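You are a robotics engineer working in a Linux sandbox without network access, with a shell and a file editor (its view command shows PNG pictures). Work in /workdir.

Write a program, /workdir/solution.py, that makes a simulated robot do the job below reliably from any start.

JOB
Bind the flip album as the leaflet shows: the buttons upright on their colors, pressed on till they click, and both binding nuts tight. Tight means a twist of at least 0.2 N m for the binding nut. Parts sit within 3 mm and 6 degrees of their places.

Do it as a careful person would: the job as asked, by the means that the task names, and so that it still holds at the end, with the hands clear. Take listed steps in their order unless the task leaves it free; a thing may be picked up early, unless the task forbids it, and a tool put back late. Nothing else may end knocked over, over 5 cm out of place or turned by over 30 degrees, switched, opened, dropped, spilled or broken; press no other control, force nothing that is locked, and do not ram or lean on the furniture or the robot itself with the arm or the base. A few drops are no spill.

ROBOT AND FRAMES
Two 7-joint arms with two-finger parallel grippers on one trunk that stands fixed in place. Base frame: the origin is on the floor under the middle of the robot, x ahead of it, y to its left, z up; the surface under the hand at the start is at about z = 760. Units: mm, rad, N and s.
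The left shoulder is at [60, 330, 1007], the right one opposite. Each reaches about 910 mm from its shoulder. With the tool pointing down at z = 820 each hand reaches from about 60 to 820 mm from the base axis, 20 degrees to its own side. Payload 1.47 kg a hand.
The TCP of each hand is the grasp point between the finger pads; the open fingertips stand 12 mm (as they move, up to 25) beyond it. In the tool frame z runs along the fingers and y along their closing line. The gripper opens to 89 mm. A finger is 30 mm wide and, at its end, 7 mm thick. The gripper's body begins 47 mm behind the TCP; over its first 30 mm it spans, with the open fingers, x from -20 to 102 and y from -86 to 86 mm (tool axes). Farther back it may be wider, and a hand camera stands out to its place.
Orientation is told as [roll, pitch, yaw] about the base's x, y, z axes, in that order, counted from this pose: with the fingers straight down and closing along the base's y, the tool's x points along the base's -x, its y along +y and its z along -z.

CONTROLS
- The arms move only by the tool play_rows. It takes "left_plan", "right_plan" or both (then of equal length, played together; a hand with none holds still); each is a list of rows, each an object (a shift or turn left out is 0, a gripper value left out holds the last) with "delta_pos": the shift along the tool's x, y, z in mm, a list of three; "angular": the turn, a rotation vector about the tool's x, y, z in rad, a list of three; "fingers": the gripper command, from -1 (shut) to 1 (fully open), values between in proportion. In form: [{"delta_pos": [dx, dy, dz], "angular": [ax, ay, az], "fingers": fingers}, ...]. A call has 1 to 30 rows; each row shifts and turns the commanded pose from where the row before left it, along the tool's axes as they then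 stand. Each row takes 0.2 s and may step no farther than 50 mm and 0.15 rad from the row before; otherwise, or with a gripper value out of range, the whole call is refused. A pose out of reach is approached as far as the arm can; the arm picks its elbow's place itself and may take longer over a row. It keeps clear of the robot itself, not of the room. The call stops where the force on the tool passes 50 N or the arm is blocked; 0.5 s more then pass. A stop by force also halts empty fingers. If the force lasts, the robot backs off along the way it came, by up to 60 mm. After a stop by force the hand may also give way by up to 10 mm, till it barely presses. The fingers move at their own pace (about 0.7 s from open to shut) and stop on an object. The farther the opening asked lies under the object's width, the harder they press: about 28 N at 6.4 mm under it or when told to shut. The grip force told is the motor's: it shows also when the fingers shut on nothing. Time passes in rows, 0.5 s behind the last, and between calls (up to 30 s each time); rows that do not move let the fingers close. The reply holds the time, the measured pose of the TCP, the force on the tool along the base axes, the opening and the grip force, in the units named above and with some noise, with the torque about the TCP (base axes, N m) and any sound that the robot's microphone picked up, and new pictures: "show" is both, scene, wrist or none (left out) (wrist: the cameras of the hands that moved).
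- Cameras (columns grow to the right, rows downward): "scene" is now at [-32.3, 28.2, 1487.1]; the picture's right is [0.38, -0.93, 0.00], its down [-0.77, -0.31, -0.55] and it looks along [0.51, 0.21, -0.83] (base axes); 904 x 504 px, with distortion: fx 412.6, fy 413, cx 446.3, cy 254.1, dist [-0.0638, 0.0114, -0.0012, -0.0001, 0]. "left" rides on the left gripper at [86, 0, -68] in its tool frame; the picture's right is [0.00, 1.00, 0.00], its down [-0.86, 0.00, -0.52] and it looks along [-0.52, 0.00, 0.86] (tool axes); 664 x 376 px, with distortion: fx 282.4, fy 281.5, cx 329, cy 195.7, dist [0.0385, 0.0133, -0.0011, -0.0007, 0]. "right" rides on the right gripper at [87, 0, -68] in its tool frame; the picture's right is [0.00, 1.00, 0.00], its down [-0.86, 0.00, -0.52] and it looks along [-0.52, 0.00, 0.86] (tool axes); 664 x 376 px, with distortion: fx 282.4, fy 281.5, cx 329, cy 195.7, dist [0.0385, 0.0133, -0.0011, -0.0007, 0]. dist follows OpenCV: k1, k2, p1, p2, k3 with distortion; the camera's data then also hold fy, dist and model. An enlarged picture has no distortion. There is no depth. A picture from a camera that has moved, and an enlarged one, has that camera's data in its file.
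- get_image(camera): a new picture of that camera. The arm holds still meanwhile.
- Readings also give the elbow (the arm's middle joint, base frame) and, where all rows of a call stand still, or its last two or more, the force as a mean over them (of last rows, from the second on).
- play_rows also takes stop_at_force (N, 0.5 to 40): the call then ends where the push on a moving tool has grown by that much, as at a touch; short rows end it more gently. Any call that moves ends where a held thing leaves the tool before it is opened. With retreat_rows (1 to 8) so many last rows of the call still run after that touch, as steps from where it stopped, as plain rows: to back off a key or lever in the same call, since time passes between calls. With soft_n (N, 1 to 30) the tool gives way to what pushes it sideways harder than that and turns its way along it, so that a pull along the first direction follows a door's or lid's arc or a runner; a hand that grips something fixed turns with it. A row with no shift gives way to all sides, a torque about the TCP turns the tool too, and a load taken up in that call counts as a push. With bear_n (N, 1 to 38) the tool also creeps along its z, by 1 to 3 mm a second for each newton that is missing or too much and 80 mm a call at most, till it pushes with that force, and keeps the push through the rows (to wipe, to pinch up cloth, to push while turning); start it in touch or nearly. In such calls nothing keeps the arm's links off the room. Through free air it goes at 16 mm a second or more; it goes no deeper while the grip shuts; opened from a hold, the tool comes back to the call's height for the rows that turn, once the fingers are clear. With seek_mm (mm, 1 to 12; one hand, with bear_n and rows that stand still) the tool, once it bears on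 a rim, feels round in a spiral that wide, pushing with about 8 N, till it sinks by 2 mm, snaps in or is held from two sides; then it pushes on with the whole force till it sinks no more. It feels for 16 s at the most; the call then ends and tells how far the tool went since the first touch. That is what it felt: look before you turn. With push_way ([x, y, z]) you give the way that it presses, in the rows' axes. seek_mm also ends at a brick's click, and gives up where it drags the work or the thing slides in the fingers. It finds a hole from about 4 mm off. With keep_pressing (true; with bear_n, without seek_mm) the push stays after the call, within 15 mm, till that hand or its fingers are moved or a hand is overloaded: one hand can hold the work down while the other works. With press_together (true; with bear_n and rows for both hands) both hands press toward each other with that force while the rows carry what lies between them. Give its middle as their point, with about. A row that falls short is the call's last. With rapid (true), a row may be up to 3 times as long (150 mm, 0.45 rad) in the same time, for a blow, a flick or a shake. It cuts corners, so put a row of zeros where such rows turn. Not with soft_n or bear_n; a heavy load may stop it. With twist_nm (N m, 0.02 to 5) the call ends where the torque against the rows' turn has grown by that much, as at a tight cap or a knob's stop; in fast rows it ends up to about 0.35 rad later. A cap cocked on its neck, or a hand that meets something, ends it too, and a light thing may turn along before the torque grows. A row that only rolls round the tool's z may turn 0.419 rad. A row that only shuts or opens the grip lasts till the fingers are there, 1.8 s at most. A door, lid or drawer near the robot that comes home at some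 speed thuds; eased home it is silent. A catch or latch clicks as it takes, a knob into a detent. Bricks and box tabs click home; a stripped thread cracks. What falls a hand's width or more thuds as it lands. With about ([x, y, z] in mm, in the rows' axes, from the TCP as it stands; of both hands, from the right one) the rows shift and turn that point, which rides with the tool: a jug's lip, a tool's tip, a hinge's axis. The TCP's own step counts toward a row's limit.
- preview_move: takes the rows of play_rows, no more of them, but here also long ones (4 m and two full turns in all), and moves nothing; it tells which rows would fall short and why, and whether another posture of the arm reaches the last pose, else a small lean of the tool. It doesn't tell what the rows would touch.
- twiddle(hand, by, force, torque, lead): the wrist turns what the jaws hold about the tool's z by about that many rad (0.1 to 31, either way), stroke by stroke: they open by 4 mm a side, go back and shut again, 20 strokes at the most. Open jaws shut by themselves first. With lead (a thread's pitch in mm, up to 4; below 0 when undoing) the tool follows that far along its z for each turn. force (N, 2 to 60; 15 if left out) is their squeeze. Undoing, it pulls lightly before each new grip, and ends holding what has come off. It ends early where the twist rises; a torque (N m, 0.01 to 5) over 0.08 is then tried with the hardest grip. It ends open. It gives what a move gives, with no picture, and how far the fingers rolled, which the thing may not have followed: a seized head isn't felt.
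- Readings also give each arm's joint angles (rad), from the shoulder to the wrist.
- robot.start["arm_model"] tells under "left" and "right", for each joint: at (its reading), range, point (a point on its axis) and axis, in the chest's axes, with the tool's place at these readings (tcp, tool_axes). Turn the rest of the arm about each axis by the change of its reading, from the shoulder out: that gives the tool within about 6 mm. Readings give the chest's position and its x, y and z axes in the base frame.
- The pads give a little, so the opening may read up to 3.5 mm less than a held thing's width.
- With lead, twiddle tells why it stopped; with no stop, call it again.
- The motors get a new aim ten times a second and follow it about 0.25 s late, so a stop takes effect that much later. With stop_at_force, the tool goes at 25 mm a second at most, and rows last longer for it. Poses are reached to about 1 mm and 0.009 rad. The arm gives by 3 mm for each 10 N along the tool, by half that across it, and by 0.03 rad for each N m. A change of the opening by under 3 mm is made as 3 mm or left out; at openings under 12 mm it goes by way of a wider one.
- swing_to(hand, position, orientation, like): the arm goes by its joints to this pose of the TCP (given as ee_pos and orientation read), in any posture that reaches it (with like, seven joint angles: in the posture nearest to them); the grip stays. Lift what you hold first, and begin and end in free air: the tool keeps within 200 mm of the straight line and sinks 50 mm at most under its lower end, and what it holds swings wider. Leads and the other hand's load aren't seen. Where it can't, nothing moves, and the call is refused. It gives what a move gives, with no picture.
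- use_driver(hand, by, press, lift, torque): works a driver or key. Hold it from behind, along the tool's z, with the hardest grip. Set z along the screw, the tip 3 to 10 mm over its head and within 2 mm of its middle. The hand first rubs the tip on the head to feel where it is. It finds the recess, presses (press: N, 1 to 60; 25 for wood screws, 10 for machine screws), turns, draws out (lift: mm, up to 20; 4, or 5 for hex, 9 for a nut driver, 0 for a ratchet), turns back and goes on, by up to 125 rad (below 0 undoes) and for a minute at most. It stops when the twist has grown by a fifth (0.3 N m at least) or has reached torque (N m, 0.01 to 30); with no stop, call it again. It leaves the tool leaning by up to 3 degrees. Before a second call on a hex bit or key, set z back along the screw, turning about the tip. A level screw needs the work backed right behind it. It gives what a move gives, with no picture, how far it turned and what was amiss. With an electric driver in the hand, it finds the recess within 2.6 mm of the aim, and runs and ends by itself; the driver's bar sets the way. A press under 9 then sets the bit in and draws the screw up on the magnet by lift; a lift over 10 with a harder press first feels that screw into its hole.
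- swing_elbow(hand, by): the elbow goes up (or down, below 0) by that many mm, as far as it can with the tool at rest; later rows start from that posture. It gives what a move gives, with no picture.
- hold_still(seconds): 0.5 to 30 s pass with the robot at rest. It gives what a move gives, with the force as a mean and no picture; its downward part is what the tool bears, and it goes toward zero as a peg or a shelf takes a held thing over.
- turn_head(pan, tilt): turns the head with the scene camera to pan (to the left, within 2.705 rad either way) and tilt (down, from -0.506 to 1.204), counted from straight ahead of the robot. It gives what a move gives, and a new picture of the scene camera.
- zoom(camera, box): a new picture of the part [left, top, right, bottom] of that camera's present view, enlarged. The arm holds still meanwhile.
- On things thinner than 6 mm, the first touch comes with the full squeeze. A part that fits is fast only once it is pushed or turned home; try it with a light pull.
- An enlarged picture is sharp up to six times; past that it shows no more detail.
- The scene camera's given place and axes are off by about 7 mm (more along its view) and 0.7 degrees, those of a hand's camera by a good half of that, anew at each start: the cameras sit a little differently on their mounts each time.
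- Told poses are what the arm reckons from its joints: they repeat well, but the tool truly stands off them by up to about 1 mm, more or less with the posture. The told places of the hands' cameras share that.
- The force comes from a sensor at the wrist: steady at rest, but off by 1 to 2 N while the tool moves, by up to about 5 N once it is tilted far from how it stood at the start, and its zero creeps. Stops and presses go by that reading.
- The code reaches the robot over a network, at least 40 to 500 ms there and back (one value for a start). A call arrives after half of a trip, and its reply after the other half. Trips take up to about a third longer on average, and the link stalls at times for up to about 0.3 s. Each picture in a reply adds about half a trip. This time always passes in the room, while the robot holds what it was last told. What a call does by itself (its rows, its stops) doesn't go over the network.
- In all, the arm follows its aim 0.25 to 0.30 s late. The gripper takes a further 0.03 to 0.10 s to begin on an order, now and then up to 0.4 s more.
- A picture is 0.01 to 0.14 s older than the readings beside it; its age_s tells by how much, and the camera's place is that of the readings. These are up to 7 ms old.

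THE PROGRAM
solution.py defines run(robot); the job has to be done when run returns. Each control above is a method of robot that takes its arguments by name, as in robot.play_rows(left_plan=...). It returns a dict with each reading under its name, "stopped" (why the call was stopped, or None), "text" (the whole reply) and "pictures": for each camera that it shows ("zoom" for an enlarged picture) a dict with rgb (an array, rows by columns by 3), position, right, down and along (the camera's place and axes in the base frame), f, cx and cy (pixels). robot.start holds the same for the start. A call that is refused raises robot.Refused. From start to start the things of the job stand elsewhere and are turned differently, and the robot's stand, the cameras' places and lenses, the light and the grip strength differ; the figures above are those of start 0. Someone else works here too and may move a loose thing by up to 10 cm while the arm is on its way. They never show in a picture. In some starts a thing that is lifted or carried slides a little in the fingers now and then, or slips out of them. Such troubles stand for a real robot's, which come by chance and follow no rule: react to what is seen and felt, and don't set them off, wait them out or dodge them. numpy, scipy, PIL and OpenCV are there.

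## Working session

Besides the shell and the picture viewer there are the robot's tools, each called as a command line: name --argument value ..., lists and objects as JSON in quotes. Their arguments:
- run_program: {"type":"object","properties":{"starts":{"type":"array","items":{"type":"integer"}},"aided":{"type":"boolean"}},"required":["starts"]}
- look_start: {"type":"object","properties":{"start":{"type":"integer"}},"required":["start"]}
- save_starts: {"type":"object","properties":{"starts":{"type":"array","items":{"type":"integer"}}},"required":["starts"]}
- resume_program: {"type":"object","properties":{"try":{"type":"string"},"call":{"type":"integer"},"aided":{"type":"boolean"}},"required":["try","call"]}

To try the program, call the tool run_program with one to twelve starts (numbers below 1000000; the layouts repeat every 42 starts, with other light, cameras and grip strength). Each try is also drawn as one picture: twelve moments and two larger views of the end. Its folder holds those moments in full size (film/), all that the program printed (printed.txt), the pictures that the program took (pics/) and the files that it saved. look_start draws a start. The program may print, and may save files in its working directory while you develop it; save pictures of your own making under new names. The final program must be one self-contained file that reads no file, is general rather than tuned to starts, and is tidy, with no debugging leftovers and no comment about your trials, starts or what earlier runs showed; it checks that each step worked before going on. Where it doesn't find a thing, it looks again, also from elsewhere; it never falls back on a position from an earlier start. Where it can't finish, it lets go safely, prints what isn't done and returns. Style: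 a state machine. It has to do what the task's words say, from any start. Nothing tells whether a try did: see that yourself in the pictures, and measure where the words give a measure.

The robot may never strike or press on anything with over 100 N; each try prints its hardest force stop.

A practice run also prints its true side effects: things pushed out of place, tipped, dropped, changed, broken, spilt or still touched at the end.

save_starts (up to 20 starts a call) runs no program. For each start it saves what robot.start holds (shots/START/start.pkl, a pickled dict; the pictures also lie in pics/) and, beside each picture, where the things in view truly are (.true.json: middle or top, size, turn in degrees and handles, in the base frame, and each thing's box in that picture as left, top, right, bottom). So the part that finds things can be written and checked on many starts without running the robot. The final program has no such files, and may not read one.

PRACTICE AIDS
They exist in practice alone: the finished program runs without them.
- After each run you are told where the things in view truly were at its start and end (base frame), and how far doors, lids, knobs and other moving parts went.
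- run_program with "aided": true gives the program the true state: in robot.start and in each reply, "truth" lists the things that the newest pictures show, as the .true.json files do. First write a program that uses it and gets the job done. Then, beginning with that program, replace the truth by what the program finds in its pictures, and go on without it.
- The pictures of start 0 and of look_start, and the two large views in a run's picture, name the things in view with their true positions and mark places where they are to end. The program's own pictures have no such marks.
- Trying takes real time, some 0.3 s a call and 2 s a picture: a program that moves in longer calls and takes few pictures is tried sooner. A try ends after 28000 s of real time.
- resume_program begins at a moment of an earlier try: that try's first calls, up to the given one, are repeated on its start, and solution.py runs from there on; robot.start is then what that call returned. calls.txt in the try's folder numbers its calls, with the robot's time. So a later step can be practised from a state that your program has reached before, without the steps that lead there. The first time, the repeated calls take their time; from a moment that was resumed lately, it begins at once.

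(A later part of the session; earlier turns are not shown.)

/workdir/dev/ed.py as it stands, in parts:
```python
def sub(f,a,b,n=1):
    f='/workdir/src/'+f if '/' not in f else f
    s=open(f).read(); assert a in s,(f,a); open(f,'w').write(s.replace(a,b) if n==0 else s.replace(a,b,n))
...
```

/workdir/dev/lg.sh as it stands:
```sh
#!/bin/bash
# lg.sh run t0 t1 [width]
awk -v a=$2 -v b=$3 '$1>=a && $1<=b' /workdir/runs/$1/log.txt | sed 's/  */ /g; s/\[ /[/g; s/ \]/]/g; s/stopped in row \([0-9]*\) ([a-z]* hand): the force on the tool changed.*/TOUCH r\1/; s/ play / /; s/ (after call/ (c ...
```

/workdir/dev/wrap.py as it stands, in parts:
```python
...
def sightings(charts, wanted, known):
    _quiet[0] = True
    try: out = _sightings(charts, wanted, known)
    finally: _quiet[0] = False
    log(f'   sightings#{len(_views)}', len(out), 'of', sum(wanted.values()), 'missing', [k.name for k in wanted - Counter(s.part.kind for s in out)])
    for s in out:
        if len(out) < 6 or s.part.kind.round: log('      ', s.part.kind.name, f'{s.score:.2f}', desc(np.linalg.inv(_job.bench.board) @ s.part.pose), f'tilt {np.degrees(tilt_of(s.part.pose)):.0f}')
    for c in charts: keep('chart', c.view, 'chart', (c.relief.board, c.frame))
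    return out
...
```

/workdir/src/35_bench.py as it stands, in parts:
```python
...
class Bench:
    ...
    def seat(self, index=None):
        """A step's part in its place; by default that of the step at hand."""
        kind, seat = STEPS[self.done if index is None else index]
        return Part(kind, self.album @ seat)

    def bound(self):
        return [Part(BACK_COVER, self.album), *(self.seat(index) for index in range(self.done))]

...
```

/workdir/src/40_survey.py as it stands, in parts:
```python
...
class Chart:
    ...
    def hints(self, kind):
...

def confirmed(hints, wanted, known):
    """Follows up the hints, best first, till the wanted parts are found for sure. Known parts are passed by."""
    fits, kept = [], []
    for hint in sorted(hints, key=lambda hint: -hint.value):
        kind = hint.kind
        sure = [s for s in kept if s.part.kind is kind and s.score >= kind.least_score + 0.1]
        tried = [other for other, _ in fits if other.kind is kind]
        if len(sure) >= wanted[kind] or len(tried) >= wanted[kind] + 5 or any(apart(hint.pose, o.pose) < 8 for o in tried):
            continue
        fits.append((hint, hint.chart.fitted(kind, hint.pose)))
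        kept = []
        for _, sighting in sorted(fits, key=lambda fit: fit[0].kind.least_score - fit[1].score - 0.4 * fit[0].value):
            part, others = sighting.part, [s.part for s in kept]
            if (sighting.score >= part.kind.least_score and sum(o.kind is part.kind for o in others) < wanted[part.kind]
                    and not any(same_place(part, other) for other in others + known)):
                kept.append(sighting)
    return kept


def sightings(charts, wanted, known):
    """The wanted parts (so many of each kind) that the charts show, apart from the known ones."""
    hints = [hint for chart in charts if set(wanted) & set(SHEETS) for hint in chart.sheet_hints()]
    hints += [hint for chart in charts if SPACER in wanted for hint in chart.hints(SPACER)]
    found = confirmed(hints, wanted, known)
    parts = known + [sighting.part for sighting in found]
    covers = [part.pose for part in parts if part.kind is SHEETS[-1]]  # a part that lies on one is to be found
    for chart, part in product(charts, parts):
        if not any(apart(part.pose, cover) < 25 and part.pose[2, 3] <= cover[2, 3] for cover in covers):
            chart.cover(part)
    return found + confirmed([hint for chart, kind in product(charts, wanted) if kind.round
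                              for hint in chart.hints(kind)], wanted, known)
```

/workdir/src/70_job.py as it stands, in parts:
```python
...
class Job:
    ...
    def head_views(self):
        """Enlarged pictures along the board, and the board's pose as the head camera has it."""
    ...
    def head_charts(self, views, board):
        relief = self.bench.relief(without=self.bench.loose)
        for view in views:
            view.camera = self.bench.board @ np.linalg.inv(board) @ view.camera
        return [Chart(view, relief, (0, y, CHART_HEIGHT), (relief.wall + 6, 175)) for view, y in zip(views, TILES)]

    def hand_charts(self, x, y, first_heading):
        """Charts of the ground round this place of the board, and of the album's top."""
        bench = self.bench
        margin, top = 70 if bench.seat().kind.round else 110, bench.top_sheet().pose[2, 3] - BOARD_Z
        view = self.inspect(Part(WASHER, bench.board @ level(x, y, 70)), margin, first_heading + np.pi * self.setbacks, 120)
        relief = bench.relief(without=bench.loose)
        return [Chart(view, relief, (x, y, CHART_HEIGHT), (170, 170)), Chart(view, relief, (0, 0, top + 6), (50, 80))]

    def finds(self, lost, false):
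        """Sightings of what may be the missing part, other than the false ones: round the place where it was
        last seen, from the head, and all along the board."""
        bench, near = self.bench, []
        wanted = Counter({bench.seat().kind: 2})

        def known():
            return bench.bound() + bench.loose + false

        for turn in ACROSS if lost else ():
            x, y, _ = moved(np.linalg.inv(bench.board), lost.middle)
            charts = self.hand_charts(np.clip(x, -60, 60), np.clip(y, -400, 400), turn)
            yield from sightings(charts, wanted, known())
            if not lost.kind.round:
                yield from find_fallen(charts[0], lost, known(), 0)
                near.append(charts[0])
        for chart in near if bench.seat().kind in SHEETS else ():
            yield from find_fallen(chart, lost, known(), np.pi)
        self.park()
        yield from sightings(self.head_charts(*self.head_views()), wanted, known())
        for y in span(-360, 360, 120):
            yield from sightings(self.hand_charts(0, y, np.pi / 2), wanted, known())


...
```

resume_program --try "062_start174" --call 153 --aided true

```text
start 174: the program ran to its end; ended at 726 s after 141 calls; force stops 0; side effects: none; picture: runs/065_start174/film.png
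truly, at the start (base frame, mm): spacer strip middle [437.0, -140.0, 778.0], turned -90.0 degrees; green album page middle [473.0, 345.0, 779.0], turned -90.0 degrees; spacer strip middle [481.0, -140.0, 778.0], turned -90.0 degrees; cream album page middle [577.0, 500.0, 779.0], turned -90.0 degrees; spacer strip middle [525.0, -140.0, 778.0], turned -90.0 degrees; purple album page middle [473.0, 15.0, 779.0], turned -90.0 degrees; spacer strip middle [569.0, -140.0, 778.0], turned -90.0 degrees; orange album page middle [473.0, 500.0, 779.0], turned -90.0 degrees; spacer strip middle [613.0, -140.0, 778.0], turned -90.0 degrees; album front cover middle [577.0, 345.0, 778.0], turned -90.0 degrees; washer middle [445.0, 210.0, 776.0], turned -90.0 degrees; washer middle [445.0, 150.0, 776.0], turned -90.0 degrees; pumpkin button middle [570.0, -3.0, 771.0], turned -147.0 degrees; ghost button middle [523.0, -229.0, 769.0], turned 67.0 degrees; cat button middle [419.0, -52.0, 771.0], turned -81.0 degrees; bat button middle [531.0, 100.0, 771.0], turned 104.0 degrees
truly, at the end (base frame, mm): spacer strip middle [437.0, -140.0, 778.0], turned -90.0 degrees; green album page middle [525.0, 179.0, 791.0], turned -90.0 degrees; spacer strip middle [544.0, 179.0, 800.0], turned -90.0 degrees; cream album page middle [524.0, 179.0, 799.0], turned -90.0 degrees; purple album page middle [525.0, 179.0, 807.0], turned -90.0 degrees; orange album page middle [473.0, 500.0, 779.0], turned -90.0 degrees; spacer strip middle [613.0, -140.0, 778.0], turned -90.0 degrees; album front cover middle [577.0, 345.0, 778.0], turned -90.0 degrees; washer middle [445.0, 209.0, 776.0], turned -99.0 degrees; washer middle [444.0, 150.0, 776.0], turned -90.0 degrees; pumpkin button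 middle [570.0, -3.0, 771.0], turned -147.0 degrees; ghost button middle [523.0, -230.0, 769.0], turned 67.0 degrees; cat button middle [419.0, -52.0, 771.0], turned -81.0 degrees; bat button middle [531.0, 100.0, 771.0], turned 104.0 degrees; binding nut middle [648.0, 457.0, 769.0], turned -93.0 degrees; binding nut middle [587.0, -45.0, 775.0], turned 178.0 degrees
The album is bound.
```

```bash
cd /workdir; dev/lg.sh 065_start174 0 2000 210 | grep -v " c[0-9]* " | head -130
```

```text
 247.5 SURVEY step -1 (c 0)
 253.8 sightings#0 12 of 13 missing ['purple page']
 253.8 pumpkin button 0.98 [46.12 -183.01 8.9] yaw -57.9 lean [-1.9 0.8] tilt 2
 253.8 washer 0.82 [-75.17 -28.57 4.8] yaw -0.1 lean [-1.7 0.5] tilt 2
 253.8 nut 0.80 [121.6 275.54 14.1] yaw 5.5 lean [1.4 -0.1] tilt 1
 253.8 cat button 0.96 [-104.17 -232.34 7.59] yaw 8.6 lean [-0.4 0.1] tilt 0
 253.8 nut 0.82 [61.28 -225.02 18.76] yaw 4.7 lean [-0.7 0.5] tilt 1
 253.8 bat button 0.88 [7.31 -79.82 8.59] yaw -166.9 lean [-1.5 1.7] tilt 2
 253.8 ghost button 0.90 [0.5 -413.27 4.72] yaw 159.4 lean [28.5 0.2] tilt 28
 253.8 washer 0.75 [-74.21 32.65 3.15] yaw -0.0 lean [-4.8 -2.6] tilt 5
 253.8 REGISTER step 5 (c 9)
 277.8 measure#4 cream page 0.75 shift [-10.25 -3.92 0.09] turn [-0.24 0.3 0.33] [523.71 178.93 796.49] yaw 0.1 lean [-0.2 0.3] | err [-0.28 -0.06 -0.41] true yaw -90.0 tilt 0
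 277.8 CHOOSE step 5 (c 18)
 277.8 SEARCH step 5 (c 18)
 279.6 sightings#5 0 of 2 missing ['purple page']
 302.2 sightings#8 0 of 2 missing ['purple page']
 302.2 fallen#10 purple page 0.61 shift [-9.14 1.46 -14.5] [513.89 180.44 819.4] yaw 1.0 lean [-1.4 -48.2] | err [58.32 -0.52 41.8] true yaw -87.0 tilt 168
 327.3 measure#11 purple page 0.43 shift [-1.07 -3.68 -3.97] tilt 50 [512.9 178.29 819.91] yaw -0.0 lean [-0.5 -49.9] | err [57.29 -2.69 42.26] true yaw -87.0 tilt 168
 336.5 measure#12 purple page 0.60 shift [3.06 9.03 0.49] tilt 9 [517.64 190.88 824.68] yaw 1.9 lean [7.6 -5.] | err [63.46 9.6 47.75] true yaw -87.0 tilt 168
 345.3 measure#13 purple page 0.46 shift [-1.56 2.37 0.01] tilt 7 [513.2 184.36 824.2] yaw -0.9 lean [-1.4 6.5] | err [59.43 3.41 47.29] true yaw -87.0 tilt 168
 345.3 fallen#14 purple page 0.77 shift [-68.48 2.36 -51.97] [455.03 181.4 780.46] yaw -48.1 lean [-63.8 -153.5] | err [0.57 0.59 -0.58] true yaw -87.0 tilt 168
 363.5 measure#15 purple page 0.77 shift [-1.02 0.88 -3.] tilt 168 [454.88 181.41 780.29] yaw -53.3 lean [-71.1 -151.9] | err [0.48 0.6 -0.76] true yaw -87.0 tilt 168
 363.5 CHOOSE step 5 (c 33)
 363.5 plan purple page left DRAG gap 0 w 10.0 G [5.61 3.01 -30.15] yaw 68.3 lean [-79.4 147.8] tool [453.56 180.77 815.4] yaw 15.0 lean [-0. 0.] goal [453.39 105.85 780.83] yaw -53.3 lean [-71.1 -151.9] cpu 2.
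 363.5 DRAG step 5 (c 33)
 381.0 CHOOSE step 5 (c 38)
 381.0 plan purple page left RELAY gap 6 w 58.0 G [0. -16.93 -22.62] yaw -90.0 lean [145.6 0.] tool [458.52 86.98 801.23] yaw 89.8 lean [39.8 11.6] goal [483.35 389.09 824.17] yaw 0.1 lean [-74. -0.1] cpu 1.2
 381.0 LOOK step 5 (c 38)
 385.4 measure#16 purple page 0.26 shift [-10.14 -5.94 -1.91] tilt 166 [443.25 99.94 778.92] yaw -66.2 lean [-91.8 -138.5] | err [-13.17 -51.78 1.88] true yaw -87.0 tilt 168
 389.5 measure#17 purple page 0.28 shift [6.39 15.13 -1.76] tilt 169 [459.78 120.91 779.07] yaw -8.9 lean [-8.3 -168.7] | err [3.38 -31.07 2.01] true yaw -87.0 tilt 168
 389.5 !! SETBACK the purple page is not where it was seen
 389.5 RECOVER step 5 (c 42)
 389.5 SEARCH step 5 (c 42)
 393.6 sightings#18 0 of 2 missing ['purple page']
 415.7 sightings#21 0 of 2 missing ['purple page']
 415.7 fallen#23 purple page 0.60 shift [67.36 58.12 39.34] [520.76 164.03 821.93] yaw -0.4 lean [-9. -10.6] | err [64.37 12.36 48.97] true yaw -87.0 tilt 168
 433.8 measure#24 purple page 0.53 shift [0.52 6.23 -3.69] tilt 8 [519.75 166.15 824.5] yaw -0.6 lean [-7.7 -3.2] | err [63.64 14.43 51.58] true yaw -87.0 tilt 168
 438.0 measure#25 purple page 0.35 shift [12.3 12.58 -0.09] tilt 17 [531.36 172.52 828.07] yaw 2.9 lean [-9.2 -13.9] | err [74.86 20.86 55.08] true yaw -87.0 tilt 168
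 438.0 fallen#26 purple page 0.67 shift [6.02 46.68 19.38] [459.49 152.72 800.23] yaw -143.9 lean [-152.4 -52.2] | err [3.27 1.37 23.25] true yaw -87.0 tilt 168
 457.1 measure#27 purple page 0.46 shift [0.06 -3.29 0.13] tilt 162 [459.62 149.44 800.36] yaw -176.2 lean [-161.5 -9.5] | err [3.59 -1.9 23.37] true yaw -87.0 tilt 168
 460.6 measure#28 purple page 0.52 shift [7.6 0.78 2.67] tilt 169 [467.18 153.41 802.88] yaw -171.7 lean [-168.5 -9.6] | err [11.15 1.82 25.82] true yaw -87.0 tilt 168
 464.7 measure#29 purple page 0.55 shift [-0.03 3.73 -2.68] tilt 164 [459.43 156.39 797.54] yaw -122.9 lean [-142.6 -81.] | err [3.14 4.9 20.52] true yaw -87.0 tilt 168
 464.7 fallen#30 purple page 0.81 shift [2.97 46.36 -3.54] [456.34 152.12 777.29] yaw -0.2 lean [4.4 -167.5] | err [-0.11 0.11 0.24] true yaw -87.0 tilt 168
 482.9 measure#31 purple page 0.84 shift [0.26 1.12 -3.63] tilt 168 [456.76 151.84 776.56] yaw -6.7 lean [-4.9 -167.8] | err [0.32 -0.15 -0.49] true yaw -87.0 tilt 168
 482.9 CHOOSE step 5 (c 58)
 482.9 plan purple page left DRAG gap 0 w 10.0 G [6.19 0.54 -29.92] yaw 21.7 lean [-14.6 167.3] tool [456.88 153.26 810.97] yaw 15.0 lean [-0. -0.] goal [456.69 138.27 780.23] yaw -6.7 lean [-4.9 -167.8] cpu 2.
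 482.9 DRAG step 5 (c 58)
 501.9 CHOOSE step 5 (c 64)
 501.9 plan purple page left RELAY gap 12 w 58.0 G [0. -54. -17.69] yaw 0.0 lean [-127.3 127.3] tool [463.41 84.26 796.55] yaw -86.7 lean [0.4 12.1] goal [494. -1.09 772.] yaw -0.1 lean [180. -0.] cpu 1.4
 501.9 LOOK step 5 (c 64)
 511.7 measure#32 purple page 0.84 shift [1.24 2.06 -3.8] tilt 168 [457.93 140.32 776.43] yaw -4.4 lean [0.6 -168.4] | err [-0.49 0.32 -0.62] true yaw -85.0 tilt 168
 511.7 CHOOSE step 5 (c 67)
 511.7 plan purple page left RELAY gap 6 w 58.0 G [0. -54. -17.69] yaw 0.0 lean [-127.3 127.3] tool [465.75 87.8 796.36] yaw -85.2 lean [-0. 11.6] goal [494. -1.09 772.] yaw -0.1 lean [180. -0.] cpu 1.4
 511.7 PICK step 5 (c 67)
 525.9 CARRY step 5 (c 73)
 531.9 SET_DOWN step 5 (c 74)
 536.3 CHOOSE step 5 (c 77)
 536.3 plan purple page left RELAY gap 12 w 58.0 G [0. 0.09 -21.38] yaw 90.0 lean [-145.6 0.] tool [494. -1.18 793.38] yaw 90.1 lean [34.4 0.1] goal [483.5 298.7 824.17] yaw 0.1 lean [74. 0.1] cpu 1.3
 536.3 LOOK step 5 (c 77)
 539.5 measure#33 purple page 0.86 shift [3.27 0.8 4.49] tilt 159 [496.95 -0.29 776.55] yaw -179.3 lean [0.7 -158.9] | err [0.2 0.71 -0.4] true yaw 90.0 tilt 159
 539.5 CHOOSE step 5 (c 79)
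 539.5 plan purple page left DRAG gap 0 w 10.0 G [-11.39 0.09 -30.41] yaw 179.3 lean [-1.2 -158.9] tool [497.28 0.15 807.95] yaw 0.0 lean [0. -0.] goal [458.06 -38.74 782.35] yaw -179.3 lean [0.7 -158.9] cpu 7.
 539.5 DRAG step 5 (c 79)
 562.7 CHOOSE step 5 (c 84)
 562.7 plan purple page left RELAY gap 12 w 58.0 G [0. 0. -20.89] yaw 0.0 lean [-127.3 127.3] tool [465.59 -38.71 801.84] yaw 89.8 lean [-0.1 21.1] goal [494. -1.09 772.] yaw -0.1 lean [180. -0.] cpu 1.4
 562.7 LOOK step 5 (c 84)
 569.8 measure#34 purple page 0.25 shift [-12.78 -2.39 6.63] tilt 159 [445.28 -41.14 788.98] yaw -175.0 lean [7.5 -158.5] | err [-31.49 -20.18 9.02] true yaw 91.0 tilt 169
 573.9 measure#35 purple page 0.30 shift [-14.07 -7.47 0.34] tilt 159 [444. -46.16 782.69] yaw 165.4 lean [-20.3 -158.] | err [-32.74 -25.07 2.72] true yaw 91.0 tilt 169
 578.0 measure#36 purple page 0.21 shift [-1.14 -2.78 4.72] tilt 159 [456.92 -41.5 787.07] yaw 173.7 lean [-9.4 -158.3] | err [-19.85 -20.46 7.12] true yaw 91.0 tilt 169
 578.0 !! SETBACK the purple page is not where it was seen
 578.0 RECOVER step 5 (c 90)
 578.0 SEARCH step 5 (c 90)
 582.2 sightings#37 0 of 2 missing ['purple page']
 604.6 sightings#40 0 of 2 missing ['purple page']
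 604.6 fallen#43 purple page 0.64 shift [18.12 17.14 -4.94] [476.47 -21.39 777.37] yaw 18.0 lean [-164.3 -28.6] | err [0.39 0.08 -2.67] true yaw 91.0 tilt 169
 636.4 measure#44 purple page 0.61 shift [0.07 1.58 -2.67] tilt 169 [476.41 -21.45 779.11] yaw 11.6 lean [-167.9 -19.2] | err [0.36 -0.05 -0.95] true yaw 91.0 tilt 169
 645.6 measure#45 purple page 0.83 shift [0.4 1.52 -2.35] tilt 169 [476.76 -21.51 779.42] yaw -0.3 lean [-168.9 -1.6] | err [0.76 -0.11 -0.64] true yaw 91.0 tilt 169
 645.6 CHOOSE step 5 (c 99)
 645.6 plan purple page left RELAY gap 12 w 58.0 G [0. -0.09 -21.38] yaw -90.0 lean [145.6 0.] tool [476.44 -25.55 801.38] yaw -88.7 lean [-23.3 -0.7] goal [483.35 389.09 824.17] yaw 0.1 lean [-74. -0.1] cpu 1.
 645.6 PICK step 5 (c 99)
 666.5 CARRY step 5 (c 106)
 670.8 SET_DOWN step 5 (c 107)
 677.8 CHOOSE step 5 (c 111)
 677.8 plan purple page left BIND gap 12 w 21.2 G [-9. -22. 25.44] yaw 90.0 lean [0. 0.] tool [474.47 321.88 793.24] yaw 90.1 lean [0. 0.] goal [523.7 178.96 804.2] yaw 0.1 lean [0. 0.] cpu 0.0
 677.8 LOOK step 5 (c 111)
 686.1 measure#46 purple page 0.70 shift [-3.21 11.91 8.91] tilt 1 [480.2 355.79 776.71] yaw -0.8 lean [0.5 -1.2] | err [0.16 -2.23 -0.19] true yaw -91.0 tilt 0
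 686.1 CHOOSE step 5 (c 114)
 686.1 plan purple page left BIND gap 12 w 58.0 G [0. 0. 15.89] yaw 90.0 lean [0. 0.] tool [480.2 355.79 792.61] yaw 89.2 lean [0. 0.] goal [523.7 178.96 804.2] yaw 0.1 lean [0. 0.] cpu 0.0
 686.1 PICK step 5 (c 114)
 698.4 CARRY step 5 (c 120)
 700.9 ALIGN step 5 (c 121)
 700.9 measure#47 purple page 0.94 shift [0.05 2.1 -0.19] turn [-0.1 0.15 0.07] [475.99 208.36 845.42] yaw 0.2 lean [-0.2 0.5] | err [0.01 0.37 -0.48] true yaw -90.0 tilt 0
 700.9 mark#48 0.93 shift [0.17 0.36 -0.]
 700.9 mark#49 0.83 shift [0.2 -0.42 -0.]
 700.9 album shift [0.81 0.6 -0.92] [524.51 179.56 779.88] yaw 0.1 lean [0. 0.]
 700.9 INSERT step 5 (c 126)
 711.1 SLIDE step 5 (c 130)
 715.7 LET_GO step 5 (c 132)
 718.0 CHECK step 5 (c 134)
 719.9 measure#50 purple page 0.92 shift [0.41 0.05 0.89] turn [-0.02 -0.38 0.11] [524.92 179.61 804.17] yaw 0.2 lean [-0. -0.4] | err [-0.09 0.61 -0.73] true yaw -90.0 tilt 0
 719.9 FINISH step 6 (c 136)
 725.6 END 6
```

```bash
cd /workdir; PYTHONPATH=dev python - <<'E'
from ed import *
sub('40_survey.py', '''def confirmed(hints, wanted, known):''', '''def confirmed(hints, wanted, known, slack):''')
sub('40_survey.py', '''            if (sighting.score >= part.kind.least_score and sum(o.kind is part.kind for o in others) < wanted[part.kind]
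''', '''            if (sighting.score >= part.kind.least_score - slack and sum(o.kind is part.kind for o in others) < wanted[part.kind]
''')
sub('40_survey.py', '''def sightings(charts, wanted, known):
    """The wanted parts (so many of each kind) that the charts show, apart from the known ones."""''',
'''def sightings(charts, wanted, known, slack=0.0):
    """The wanted parts (so many of each kind) that the charts show, apart from the known ones. With slack,
    doubtful fits count as well."""''')
sub('40_survey.py', "found = confirmed(hints, wanted, known)", "found = confirmed(hints, wanted, known, slack)")
sub('40_survey.py', "for hint in chart.hints(kind)], wanted, known)", "for hint in chart.hints(kind)], wanted, known, slack)")
sub('70_job.py', '''        bench, near = self.bench, []
        wanted = Counter({bench.seat().kind: 2})

        def known():
            return bench.bound() + bench.loose + false
''', '''        bench, near = self.bench, []

        def known():
            return bench.bound() + bench.loose + false

        def shown(charts):
            return sightings(charts, Counter({bench.seat().kind: 2}), known(), 0.15 * (self.setbacks > 5))
''')
sub('70_job.py', "yield from sightings(charts, wanted, known())", "yield from shown(charts)")
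sub('70_job.py', "yield from sightings(self.head_charts(*self.head_views()), wanted, known())", "yield from shown(self.head_charts(*self.head_views()))")
sub('70_job.py', "yield from sightings(self.hand_charts(0, y, np.pi / 2), wanted, known())", "yield from shown(self.hand_charts(0, y, np.pi / 2))")
E
sed -i 's/^def sightings(charts, wanted, known):/def sightings(charts, wanted, known, *a):/; s/out = _sightings(charts, wanted, known)/out = _sightings(charts, wanted, known, *a)/' dev/wrap.py
./build.sh; cp -r src dev/src_066; awk 'length>132' src/*.py
```

```text
(no output)
```

run_program --starts '[174,179,180,181,182,183,184,185,186,187,188,189]' --aided true

```text
start 174: the program ran to its end; ended at 1256 s after 570 calls; force stops 0; side effects: none; picture: runs/066_start174/film.png
truly, at the start (base frame, mm): spacer strip middle [437.0, -140.0, 778.0], turned -90.0 degrees; green album page middle [473.0, 345.0, 779.0], turned -90.0 degrees; spacer strip middle [481.0, -140.0, 778.0], turned -90.0 degrees; cream album page middle [577.0, 500.0, 779.0], turned -90.0 degrees; spacer strip middle [525.0, -140.0, 778.0], turned -90.0 degrees; purple album page middle [473.0, 15.0, 779.0], turned -90.0 degrees; spacer strip middle [569.0, -140.0, 778.0], turned -90.0 degrees; orange album page middle [473.0, 500.0, 779.0], turned -90.0 degrees; spacer strip middle [613.0, -140.0, 778.0], turned -90.0 degrees; album front cover middle [577.0, 345.0, 778.0], turned -90.0 degrees; washer middle [445.0, 210.0, 776.0], turned -90.0 degrees; washer middle [445.0, 150.0, 776.0], turned -90.0 degrees; pumpkin button middle [570.0, -3.0, 771.0], turned -147.0 degrees; ghost button middle [523.0, -229.0, 769.0], turned 67.0 degrees; cat button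 middle [419.0, -52.0, 771.0], turned -81.0 degrees; bat button middle [531.0, 100.0, 771.0], turned 104.0 degrees
truly, at the end (base frame, mm): spacer strip middle [545.0, 180.0, 816.0], turned -91.0 degrees; green album page middle [525.0, 180.0, 791.0], turned -90.0 degrees; spacer strip middle [545.0, 180.0, 800.0], turned -90.0 degrees; cream album page middle [525.0, 180.0, 799.0], turned -90.0 degrees; spacer strip middle [545.0, 180.0, 784.0], turned -90.0 degrees; purple album page middle [526.0, 180.0, 807.0], turned -90.0 degrees; spacer strip middle [545.0, 180.0, 792.0], turned -90.0 degrees; orange album page middle [525.0, 180.0, 815.0], turned -91.0 degrees; spacer strip middle [546.0, 180.0, 808.0], turned -90.0 degrees; album front cover middle [525.0, 180.0, 822.0], turned -91.0 degrees; washer middle [546.0, 220.0, 823.0], turned 52.0 degrees; washer middle [545.0, 140.0, 823.0], turned 51.0 degrees; pumpkin button middle [513.0, 222.0, 827.0], turned -91.0 degrees; ghost button middle [513.0, 194.0, 827.0], turned -91.0 degrees; cat button middle [512.0, 166.0, 827.0], turned -90.0 degrees; bat button middle [512.0, 138.0, 827.0], turned -90.0 degrees
The album is bound.

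start 179: the program ran to its end; ended at 1271 s after 525 calls; force stops 0; side effects: none; picture: runs/066_start179/film.png
truly, at the start (base frame, mm): spacer strip middle [337.0, -140.0, 778.0], turned -90.0 degrees; green album page middle [373.0, 345.0, 779.0], turned -90.0 degrees; spacer strip middle [381.0, -140.0, 778.0], turned -90.0 degrees; cream album page middle [477.0, 500.0, 779.0], turned -90.0 degrees; spacer strip middle [425.0, -140.0, 778.0], turned -90.0 degrees; purple album page middle [373.0, 15.0, 779.0], turned -90.0 degrees; spacer strip middle [469.0, -140.0, 778.0], turned -90.0 degrees; orange album page middle [373.0, 500.0, 779.0], turned -90.0 degrees; spacer strip middle [513.0, -140.0, 778.0], turned -90.0 degrees; album front cover middle [477.0, 345.0, 778.0], turned -90.0 degrees; washer middle [345.0, 210.0, 776.0], turned -90.0 degrees; washer middle [345.0, 150.0, 776.0], turned -90.0 degrees; pumpkin button middle [422.0, -242.0, 765.0], turned 179.0 degrees; ghost button middle [501.0, 198.0, 771.0], turned 64.0 degrees; cat button middle [304.0, 132.0, 769.0], turned -1.0 degrees; bat button middle [431.0, 4.0, 771.0], turned 59.0 degrees
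truly, at the end (base frame, mm): spacer strip middle [445.0, 180.0, 816.0], turned -90.0 degrees; green album page middle [425.0, 180.0, 791.0], turned -91.0 degrees; spacer strip middle [445.0, 180.0, 800.0], turned -90.0 degrees; cream album page middle [425.0, 180.0, 799.0], turned -91.0 degrees; spacer strip middle [445.0, 180.0, 784.0], turned -91.0 degrees; purple album page middle [426.0, 180.0, 807.0], turned -91.0 degrees; spacer strip middle [446.0, 180.0, 792.0], turned -91.0 degrees; orange album page middle [426.0, 180.0, 815.0], turned -91.0 degrees; spacer strip middle [445.0, 180.0, 808.0], turned -90.0 degrees; album front cover middle [425.0, 180.0, 822.0], turned -90.0 degrees; washer middle [446.0, 220.0, 823.0], turned -15.0 degrees; washer middle [445.0, 140.0, 823.0], turned 30.0 degrees; pumpkin button middle [412.0, 222.0, 827.0], turned -90.0 degrees; ghost button middle [412.0, 194.0, 827.0], turned -89.0 degrees; cat button middle [412.0, 166.0, 827.0], turned -91.0 degrees; bat button middle [412.0, 138.0, 827.0], turned -91.0 degrees
The album is bound.

start 180: the program ran to its end; ended at 1282 s after 581 calls; force stops 0; side effects: none; picture: runs/066_start180/film.png
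truly, at the start (base frame, mm): spacer strip middle [487.0, -140.0, 778.0], turned -90.0 degrees; green album page middle [523.0, 345.0, 779.0], turned -90.0 degrees; spacer strip middle [531.0, -140.0, 778.0], turned -90.0 degrees; cream album page middle [627.0, 500.0, 779.0], turned -90.0 degrees; spacer strip middle [575.0, -140.0, 778.0], turned -90.0 degrees; purple album page middle [523.0, 15.0, 779.0], turned -90.0 degrees; spacer strip middle [619.0, -140.0, 778.0], turned -90.0 degrees; orange album page middle [523.0, 500.0, 779.0], turned -90.0 degrees; spacer strip middle [663.0, -140.0, 778.0], turned -90.0 degrees; album front cover middle [627.0, 345.0, 778.0], turned -90.0 degrees; washer middle [495.0, 210.0, 776.0], turned -90.0 degrees; washer middle [495.0, 150.0, 776.0], turned -90.0 degrees; pumpkin button middle [456.0, 15.0, 770.0], turned 104.0 degrees; ghost button middle [524.0, 113.0, 771.0], turned 122.0 degrees; cat button middle [592.0, -37.0, 771.0], turned 17.0 degrees; bat button middle [694.0, -55.0, 769.0], turned 151.0 degrees
truly, at the end (base frame, mm): spacer strip middle [595.0, 179.0, 808.0], turned -90.0 degrees; green album page middle [575.0, 179.0, 791.0], turned -90.0 degrees; spacer strip middle [595.0, 179.0, 800.0], turned -90.0 degrees; cream album page middle [576.0, 179.0, 799.0], turned -90.0 degrees; spacer strip middle [595.0, 179.0, 784.0], turned -90.0 degrees; purple album page middle [575.0, 180.0, 807.0], turned -90.0 degrees; spacer strip middle [595.0, 179.0, 792.0], turned 90.0 degrees; orange album page middle [575.0, 179.0, 815.0], turned -90.0 degrees; spacer strip middle [595.0, 179.0, 816.0], turned -90.0 degrees; album front cover middle [576.0, 179.0, 822.0], turned -90.0 degrees; washer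 middle [596.0, 219.0, 823.0], turned 11.0 degrees; washer middle [595.0, 139.0, 823.0], turned 19.0 degrees; pumpkin button middle [563.0, 221.0, 827.0], turned -90.0 degrees; ghost button middle [563.0, 193.0, 827.0], turned -90.0 degrees; cat button middle [563.0, 165.0, 827.0], turned -89.0 degrees; bat button middle [563.0, 137.0, 827.0], turned -90.0 degrees
The album is bound.

start 181: the program ran to its end; ended at 1313 s after 588 calls; force stops 0; side effects: none; picture: runs/066_start181/film.png
truly, at the start (base frame, mm): spacer strip middle [537.0, -190.0, 778.0], turned -90.0 degrees; green album page middle [573.0, 295.0, 779.0], turned -90.0 degrees; spacer strip middle [581.0, -190.0, 778.0], turned -90.0 degrees; cream album page middle [677.0, 450.0, 779.0], turned -90.0 degrees; spacer strip middle [625.0, -190.0, 778.0], turned -90.0 degrees; purple album page middle [573.0, -35.0, 779.0], turned -90.0 degrees; spacer strip middle [669.0, -190.0, 778.0], turned -90.0 degrees; orange album page middle [573.0, 450.0, 779.0], turned -90.0 degrees; spacer strip middle [713.0, -190.0, 778.0], turned -90.0 degrees; album front cover middle [677.0, 295.0, 778.0], turned -90.0 degrees; washer middle [545.0, 160.0, 776.0], turned -90.0 degrees; washer middle [545.0, 100.0, 776.0], turned -90.0 degrees; pumpkin button middle [502.0, 200.0, 768.0], turned 111.0 degrees; ghost button middle [665.0, -46.0, 771.0], turned -105.0 degrees; cat button middle [557.0, 61.0, 771.0], turned -39.0 degrees; bat button middle [504.0, -186.0, 769.0], turned 167.0 degrees
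truly, at the end (base frame, mm): spacer strip middle [645.0, 130.0, 792.0], turned -90.0 degrees; green album page middle [625.0, 131.0, 791.0], turned -90.0 degrees; spacer strip middle [645.0, 130.0, 784.0], turned 90.0 degrees; cream album page middle [625.0, 130.0, 799.0], turned -90.0 degrees; spacer strip middle [645.0, 130.0, 800.0], turned 90.0 degrees; purple album page middle [625.0, 131.0, 807.0], turned -90.0 degrees; spacer strip middle [645.0, 130.0, 808.0], turned -90.0 degrees; orange album page middle [625.0, 130.0, 815.0], turned -90.0 degrees; spacer strip middle [645.0, 130.0, 816.0], turned -90.0 degrees; album front cover middle [625.0, 131.0, 822.0], turned -90.0 degrees; washer middle [645.0, 170.0, 823.0], turned 57.0 degrees; washer middle [645.0, 90.0, 823.0], turned 57.0 degrees; pumpkin button middle [613.0, 173.0, 827.0], turned -90.0 degrees; ghost button middle [612.0, 145.0, 827.0], turned -90.0 degrees; cat button middle [612.0, 117.0, 827.0], turned -91.0 degrees; bat button middle [612.0, 89.0, 827.0], turned -92.0 degrees
The album is bound.

start 182: the program ran to its end; ended at 1169 s after 579 calls; force stops 0; side effects: none; picture: runs/066_start182/film.png
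truly, at the start (base frame, mm): spacer strip middle [487.0, -190.0, 778.0], turned -90.0 degrees; green album page middle [523.0, 295.0, 779.0], turned -90.0 degrees; spacer strip middle [531.0, -190.0, 778.0], turned -90.0 degrees; cream album page middle [627.0, 450.0, 779.0], turned -90.0 degrees; spacer strip middle [575.0, -190.0, 778.0], turned -90.0 degrees; purple album page middle [523.0, -35.0, 779.0], turned -90.0 degrees; spacer strip middle [619.0, -190.0, 778.0], turned -90.0 degrees; orange album page middle [523.0, 450.0, 779.0], turned -90.0 degrees; spacer strip middle [663.0, -190.0, 778.0], turned -90.0 degrees; album front cover middle [627.0, 295.0, 778.0], turned -90.0 degrees; washer middle [495.0, 160.0, 776.0], turned -90.0 degrees; washer middle [495.0, 100.0, 776.0], turned -90.0 degrees; pumpkin button middle [702.0, -168.0, 765.0], turned 161.0 degrees; ghost button middle [671.0, 193.0, 771.0], turned 5.0 degrees; cat button middle [453.0, -22.0, 768.0], turned -159.0 degrees; bat button middle [684.0, 72.0, 771.0], turned -112.0 degrees
truly, at the end (base frame, mm): spacer strip middle [596.0, 130.0, 815.0], turned -90.0 degrees; green album page middle [575.0, 130.0, 791.0], turned -90.0 degrees; spacer strip middle [596.0, 129.0, 799.0], turned -90.0 degrees; cream album page middle [575.0, 130.0, 799.0], turned -90.0 degrees; spacer strip middle [596.0, 130.0, 784.0], turned 90.0 degrees; purple album page middle [576.0, 129.0, 806.0], turned -90.0 degrees; spacer strip middle [595.0, 129.0, 792.0], turned 90.0 degrees; orange album page middle [576.0, 130.0, 814.0], turned -90.0 degrees; spacer strip middle [596.0, 130.0, 807.0], turned 90.0 degrees; album front cover middle [576.0, 129.0, 822.0], turned -90.0 degrees; washer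 middle [495.0, 160.0, 776.0], turned -90.0 degrees; washer middle [495.0, 100.0, 776.0], turned -90.0 degrees; pumpkin button middle [563.0, 171.0, 826.0], turned -90.0 degrees; ghost button middle [563.0, 143.0, 826.0], turned -91.0 degrees; cat button middle [563.0, 115.0, 826.0], turned -90.0 degrees; bat button middle [656.0, 109.0, 777.0], turned -180.0 degrees
Not done: bat button, washer, washer, nut, nut

start 183: the program ran to its end; ended at 1333 s after 566 calls; force stops 0; side effects: none; picture: runs/066_start183/film.png
truly, at the start (base frame, mm): spacer strip middle [487.0, -140.0, 778.0], turned -90.0 degrees; green album page middle [523.0, 345.0, 779.0], turned -90.0 degrees; spacer strip middle [531.0, -140.0, 778.0], turned -90.0 degrees; cream album page middle [627.0, 500.0, 779.0], turned -90.0 degrees; spacer strip middle [575.0, -140.0, 778.0], turned -90.0 degrees; purple album page middle [523.0, 15.0, 779.0], turned -90.0 degrees; spacer strip middle [619.0, -140.0, 778.0], turned -90.0 degrees; orange album page middle [523.0, 500.0, 779.0], turned -90.0 degrees; spacer strip middle [663.0, -140.0, 778.0], turned -90.0 degrees; album front cover middle [627.0, 345.0, 778.0], turned -90.0 degrees; washer middle [495.0, 210.0, 776.0], turned -90.0 degrees; washer middle [495.0, 150.0, 776.0], turned -90.0 degrees; pumpkin button middle [701.0, 65.0, 768.0], turned -175.0 degrees; ghost button middle [648.0, 120.0, 771.0], turned -164.0 degrees; cat button middle [616.0, 32.0, 771.0], turned -159.0 degrees; bat button middle [461.0, 110.0, 771.0], turned -101.0 degrees
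truly, at the end (base frame, mm): spacer strip middle [596.0, 181.0, 808.0], turned -90.0 degrees; green album page middle [575.0, 181.0, 791.0], turned -90.0 degrees; spacer strip middle [595.0, 181.0, 800.0], turned -90.0 degrees; cream album page middle [575.0, 180.0, 799.0], turned -90.0 degrees; spacer strip middle [596.0, 181.0, 784.0], turned -90.0 degrees; purple album page middle [575.0, 181.0, 807.0], turned -91.0 degrees; spacer strip middle [595.0, 180.0, 792.0], turned 90.0 degrees; orange album page middle [576.0, 180.0, 815.0], turned -90.0 degrees; spacer strip middle [596.0, 181.0, 816.0], turned 90.0 degrees; album front cover middle [576.0, 181.0, 822.0], turned -90.0 degrees; washer middle [596.0, 221.0, 823.0], turned 49.0 degrees; washer middle [595.0, 140.0, 823.0], turned 7.0 degrees; pumpkin button middle [563.0, 223.0, 827.0], turned -90.0 degrees; ghost button middle [563.0, 195.0, 827.0], turned -90.0 degrees; cat button middle [562.0, 167.0, 827.0], turned -90.0 degrees; bat button middle [562.0, 139.0, 827.0], turned -90.0 degrees
The album is bound.

start 184: the program ran to its end; ended at 1774 s after 667 calls; force stops 0; side effects: none; picture: runs/066_start184/film.png
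truly, at the start (base frame, mm): spacer strip middle [437.0, -240.0, 778.0], turned -90.0 degrees; green album page middle [473.0, 245.0, 779.0], turned -90.0 degrees; spacer strip middle [481.0, -240.0, 778.0], turned -90.0 degrees; cream album page middle [577.0, 400.0, 779.0], turned -90.0 degrees; spacer strip middle [525.0, -240.0, 778.0], turned -90.0 degrees; purple album page middle [473.0, -85.0, 779.0], turned -90.0 degrees; spacer strip middle [569.0, -240.0, 778.0], turned -90.0 degrees; orange album page middle [473.0, 400.0, 779.0], turned -90.0 degrees; spacer strip middle [613.0, -240.0, 778.0], turned -90.0 degrees; album front cover middle [577.0, 245.0, 778.0], turned -90.0 degrees; washer middle [445.0, 110.0, 776.0], turned -90.0 degrees; washer middle [445.0, 50.0, 776.0], turned -90.0 degrees; pumpkin button middle [403.0, -128.0, 769.0], turned 63.0 degrees; ghost button middle [553.0, -87.0, 771.0], turned 131.0 degrees; cat button middle [647.0, -62.0, 769.0], turned 38.0 degrees; bat button middle [403.0, -57.0, 769.0], turned 10.0 degrees
truly, at the end (base frame, mm): spacer strip middle [545.0, 79.0, 816.0], turned -90.0 degrees; green album page middle [525.0, 80.0, 791.0], turned -90.0 degrees; spacer strip middle [545.0, 79.0, 800.0], turned -90.0 degrees; cream album page middle [525.0, 80.0, 799.0], turned -90.0 degrees; spacer strip middle [546.0, 80.0, 784.0], turned -90.0 degrees; purple album page middle [525.0, 80.0, 807.0], turned -90.0 degrees; spacer strip middle [545.0, 80.0, 792.0], turned -90.0 degrees; orange album page middle [525.0, 79.0, 815.0], turned -90.0 degrees; spacer strip middle [545.0, 80.0, 808.0], turned -90.0 degrees; album front cover middle [526.0, 80.0, 822.0], turned -91.0 degrees; washer middle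 [546.0, 120.0, 823.0], turned -42.0 degrees; washer middle [545.0, 40.0, 823.0], turned -67.0 degrees; pumpkin button middle [513.0, 122.0, 827.0], turned -91.0 degrees; ghost button middle [513.0, 94.0, 827.0], turned -90.0 degrees; cat button middle [513.0, 66.0, 827.0], turned -90.0 degrees; bat button middle [512.0, 38.0, 827.0], turned -90.0 degrees
The album is bound.

start 185: the program ran to its end; ended at 1419 s after 641 calls; force stops 0; side effects: none; picture: runs/066_start185/film.png
truly, at the start (base frame, mm): spacer strip middle [537.0, -240.0, 778.0], turned -90.0 degrees; green album page middle [573.0, 245.0, 779.0], turned -90.0 degrees; spacer strip middle [581.0, -240.0, 778.0], turned -90.0 degrees; cream album page middle [677.0, 400.0, 779.0], turned -90.0 degrees; spacer strip middle [625.0, -240.0, 778.0], turned -90.0 degrees; purple album page middle [573.0, -85.0, 779.0], turned -90.0 degrees; spacer strip middle [669.0, -240.0, 778.0], turned -90.0 degrees; orange album page middle [573.0, 400.0, 779.0], turned -90.0 degrees; spacer strip middle [713.0, -240.0, 778.0], turned -90.0 degrees; album front cover middle [677.0, 245.0, 778.0], turned -90.0 degrees; washer middle [545.0, 110.0, 776.0], turned -90.0 degrees; washer middle [545.0, 50.0, 776.0], turned -90.0 degrees; pumpkin button middle [757.0, -254.0, 765.0], turned -123.0 degrees; ghost button middle [671.0, -330.0, 769.0], turned -83.0 degrees; cat button middle [645.0, -103.0, 771.0], turned 23.0 degrees; bat button middle [643.0, -153.0, 771.0], turned -133.0 degrees
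truly, at the end (base frame, mm): spacer strip middle [646.0, 81.0, 816.0], turned 89.0 degrees; green album page middle [625.0, 80.0, 791.0], turned -90.0 degrees; spacer strip middle [645.0, 80.0, 800.0], turned 90.0 degrees; cream album page middle [626.0, 81.0, 799.0], turned -90.0 degrees; spacer strip middle [645.0, 80.0, 784.0], turned 90.0 degrees; purple album page middle [625.0, 81.0, 807.0], turned -91.0 degrees; spacer strip middle [646.0, 81.0, 792.0], turned 90.0 degrees; orange album page middle [626.0, 81.0, 815.0], turned -91.0 degrees; spacer strip middle [646.0, 81.0, 808.0], turned 89.0 degrees; album front cover middle [626.0, 81.0, 822.0], turned -91.0 degrees; washer middle [646.0, 121.0, 823.0], turned 6.0 degrees; washer middle [645.0, 41.0, 823.0], turned -9.0 degrees; pumpkin button middle [613.0, 123.0, 827.0], turned -91.0 degrees; ghost button middle [613.0, 95.0, 827.0], turned -90.0 degrees; cat button middle [612.0, 67.0, 827.0], turned -90.0 degrees; bat button middle [612.0, 40.0, 827.0], turned -90.0 degrees
The album is bound.

start 186: the program ran to its end; ended at 1552 s after 609 calls; force stops 0; side effects: none; picture: runs/066_start186/film.png
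truly, at the start (base frame, mm): spacer strip middle [437.0, -190.0, 778.0], turned -90.0 degrees; green album page middle [473.0, 295.0, 779.0], turned -90.0 degrees; spacer strip middle [481.0, -190.0, 778.0], turned -90.0 degrees; cream album page middle [577.0, 450.0, 779.0], turned -90.0 degrees; spacer strip middle [525.0, -190.0, 778.0], turned -90.0 degrees; purple album page middle [473.0, -35.0, 779.0], turned -90.0 degrees; spacer strip middle [569.0, -190.0, 778.0], turned -90.0 degrees; orange album page middle [473.0, 450.0, 779.0], turned -90.0 degrees; spacer strip middle [613.0, -190.0, 778.0], turned -90.0 degrees; album front cover middle [577.0, 295.0, 778.0], turned -90.0 degrees; washer middle [445.0, 160.0, 776.0], turned -90.0 degrees; washer middle [445.0, 100.0, 776.0], turned -90.0 degrees; pumpkin button middle [586.0, 138.0, 771.0], turned -104.0 degrees; ghost button middle [653.0, -111.0, 765.0], turned 61.0 degrees; cat button middle [630.0, -65.0, 771.0], turned -51.0 degrees; bat button middle [647.0, 256.0, 769.0], turned 45.0 degrees
truly, at the end (base frame, mm): spacer strip middle [545.0, 130.0, 816.0], turned -90.0 degrees; green album page middle [525.0, 129.0, 791.0], turned -91.0 degrees; spacer strip middle [546.0, 129.0, 800.0], turned -90.0 degrees; cream album page middle [526.0, 130.0, 799.0], turned -90.0 degrees; spacer strip middle [546.0, 130.0, 784.0], turned -90.0 degrees; purple album page middle [525.0, 130.0, 807.0], turned -90.0 degrees; spacer strip middle [546.0, 130.0, 792.0], turned -90.0 degrees; orange album page middle [525.0, 130.0, 815.0], turned -90.0 degrees; spacer strip middle [545.0, 130.0, 808.0], turned -90.0 degrees; album front cover middle [525.0, 130.0, 822.0], turned -90.0 degrees; washer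 middle [546.0, 169.0, 823.0], turned -39.0 degrees; washer middle [545.0, 90.0, 823.0], turned 1.0 degrees; pumpkin button middle [512.0, 172.0, 827.0], turned -90.0 degrees; ghost button middle [512.0, 144.0, 827.0], turned -91.0 degrees; cat button middle [512.0, 116.0, 827.0], turned -90.0 degrees; bat button middle [512.0, 88.0, 827.0], turned -90.0 degrees
The album is bound.

start 187: the program ran to its end; ended at 1362 s after 547 calls; force stops 0; side effects: none; picture: runs/066_start187/film.png
truly, at the start (base frame, mm): spacer strip middle [437.0, -140.0, 778.0], turned -90.0 degrees; green album page middle [473.0, 345.0, 779.0], turned -90.0 degrees; spacer strip middle [481.0, -140.0, 778.0], turned -90.0 degrees; cream album page middle [577.0, 500.0, 779.0], turned -90.0 degrees; spacer strip middle [525.0, -140.0, 778.0], turned -90.0 degrees; purple album page middle [473.0, 15.0, 779.0], turned -90.0 degrees; spacer strip middle [569.0, -140.0, 778.0], turned -90.0 degrees; orange album page middle [473.0, 500.0, 779.0], turned -90.0 degrees; spacer strip middle [613.0, -140.0, 778.0], turned -90.0 degrees; album front cover middle [577.0, 345.0, 778.0], turned -90.0 degrees; washer middle [445.0, 210.0, 776.0], turned -90.0 degrees; washer middle [445.0, 150.0, 776.0], turned -90.0 degrees; pumpkin button middle [541.0, 81.0, 771.0], turned -142.0 degrees; ghost button middle [594.0, 186.0, 771.0], turned -127.0 degrees; cat button middle [658.0, -14.0, 765.0], turned -39.0 degrees; bat button middle [645.0, 45.0, 769.0], turned 14.0 degrees
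truly, at the end (base frame, mm): spacer strip middle [545.0, 180.0, 816.0], turned -90.0 degrees; green album page middle [525.0, 180.0, 791.0], turned -91.0 degrees; spacer strip middle [545.0, 180.0, 800.0], turned -91.0 degrees; cream album page middle [525.0, 180.0, 799.0], turned -91.0 degrees; spacer strip middle [545.0, 180.0, 784.0], turned -91.0 degrees; purple album page middle [525.0, 180.0, 807.0], turned -91.0 degrees; spacer strip middle [545.0, 180.0, 792.0], turned -91.0 degrees; orange album page middle [525.0, 180.0, 815.0], turned -90.0 degrees; spacer strip middle [545.0, 180.0, 808.0], turned -90.0 degrees; album front cover middle [525.0, 180.0, 822.0], turned -90.0 degrees; washer middle [545.0, 220.0, 823.0], turned -83.0 degrees; washer middle [545.0, 140.0, 823.0], turned -1.0 degrees; pumpkin button middle [513.0, 222.0, 827.0], turned -89.0 degrees; ghost button middle [512.0, 194.0, 827.0], turned -90.0 degrees; cat button middle [512.0, 166.0, 827.0], turned -90.0 degrees; bat button middle [512.0, 138.0, 827.0], turned -91.0 degrees
The album is bound.

start 188: the program ran to its end; ended at 1616 s after 592 calls; force stops 0; side effects: none; picture: runs/066_start188/film.png
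truly, at the start (base frame, mm): spacer strip middle [487.0, -290.0, 778.0], turned -90.0 degrees; green album page middle [523.0, 195.0, 779.0], turned -90.0 degrees; spacer strip middle [531.0, -290.0, 778.0], turned -90.0 degrees; cream album page middle [627.0, 350.0, 779.0], turned -90.0 degrees; spacer strip middle [575.0, -290.0, 778.0], turned -90.0 degrees; purple album page middle [523.0, -135.0, 779.0], turned -90.0 degrees; spacer strip middle [619.0, -290.0, 778.0], turned -90.0 degrees; orange album page middle [523.0, 350.0, 779.0], turned -90.0 degrees; spacer strip middle [663.0, -290.0, 778.0], turned -90.0 degrees; album front cover middle [627.0, 195.0, 778.0], turned -90.0 degrees; washer middle [495.0, 60.0, 776.0], turned -90.0 degrees; washer middle [495.0, 0.0, 776.0], turned -90.0 degrees; pumpkin button middle [601.0, -101.0, 771.0], turned -26.0 degrees; ghost button middle [706.0, -294.0, 765.0], turned -154.0 degrees; cat button middle [598.0, -155.0, 771.0], turned 144.0 degrees; bat button middle [693.0, 23.0, 770.0], turned 98.0 degrees
truly, at the end (base frame, mm): spacer strip middle [594.0, 32.0, 816.0], turned -90.0 degrees; green album page middle [575.0, 31.0, 791.0], turned -90.0 degrees; spacer strip middle [595.0, 31.0, 800.0], turned -90.0 degrees; cream album page middle [575.0, 31.0, 799.0], turned -90.0 degrees; spacer strip middle [595.0, 31.0, 784.0], turned -90.0 degrees; purple album page middle [575.0, 31.0, 807.0], turned -90.0 degrees; spacer strip middle [594.0, 31.0, 792.0], turned -90.0 degrees; orange album page middle [575.0, 31.0, 815.0], turned -90.0 degrees; spacer strip middle [595.0, 31.0, 808.0], turned -90.0 degrees; album front cover middle [575.0, 31.0, 822.0], turned -91.0 degrees; washer middle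 [595.0, 72.0, 823.0], turned -26.0 degrees; washer middle [594.0, -9.0, 823.0], turned -37.0 degrees; pumpkin button middle [563.0, 73.0, 827.0], turned -91.0 degrees; ghost button middle [562.0, 45.0, 827.0], turned -89.0 degrees; cat button middle [562.0, 17.0, 827.0], turned -90.0 degrees; bat button middle [562.0, -11.0, 827.0], turned -90.0 degrees
The album is bound.

start 189: the program ran to its end; ended at 1572 s after 618 calls; force stops 0; side effects: none; picture: runs/066_start189/film.png
truly, at the start (base frame, mm): spacer strip middle [437.0, -240.0, 778.0], turned -90.0 degrees; green album page middle [473.0, 245.0, 779.0], turned -90.0 degrees; spacer strip middle [481.0, -240.0, 778.0], turned -90.0 degrees; cream album page middle [577.0, 400.0, 779.0], turned -90.0 degrees; spacer strip middle [525.0, -240.0, 778.0], turned -90.0 degrees; purple album page middle [473.0, -85.0, 779.0], turned -90.0 degrees; spacer strip middle [569.0, -240.0, 778.0], turned -90.0 degrees; orange album page middle [473.0, 400.0, 779.0], turned -90.0 degrees; spacer strip middle [613.0, -240.0, 778.0], turned -90.0 degrees; album front cover middle [577.0, 245.0, 778.0], turned -90.0 degrees; washer middle [445.0, 110.0, 776.0], turned -90.0 degrees; washer middle [445.0, 50.0, 776.0], turned -90.0 degrees; pumpkin button middle [644.0, 264.0, 769.0], turned -19.0 degrees; ghost button middle [644.0, 161.0, 769.0], turned -141.0 degrees; cat button middle [550.0, -27.0, 771.0], turned -110.0 degrees; bat button middle [653.0, 22.0, 765.0], turned 30.0 degrees
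truly, at the end (base frame, mm): spacer strip middle [545.0, 80.0, 816.0], turned -91.0 degrees; green album page middle [525.0, 80.0, 791.0], turned -91.0 degrees; spacer strip middle [545.0, 80.0, 800.0], turned -91.0 degrees; cream album page middle [525.0, 80.0, 799.0], turned -91.0 degrees; spacer strip middle [545.0, 80.0, 784.0], turned -91.0 degrees; purple album page middle [525.0, 80.0, 807.0], turned -91.0 degrees; spacer strip middle [545.0, 80.0, 792.0], turned -91.0 degrees; orange album page middle [525.0, 80.0, 815.0], turned -91.0 degrees; spacer strip middle [545.0, 80.0, 808.0], turned -91.0 degrees; album front cover middle [525.0, 80.0, 822.0], turned -91.0 degrees; washer middle [545.0, 120.0, 823.0], turned -3.0 degrees; washer middle [544.0, 40.0, 823.0], turned 34.0 degrees; pumpkin button middle [512.0, 122.0, 827.0], turned -92.0 degrees; ghost button middle [512.0, 94.0, 827.0], turned -90.0 degrees; cat button middle [512.0, 66.0, 827.0], turned -91.0 degrees; bat button middle [512.0, 38.0, 827.0], turned -91.0 degrees
The album is bound.
```

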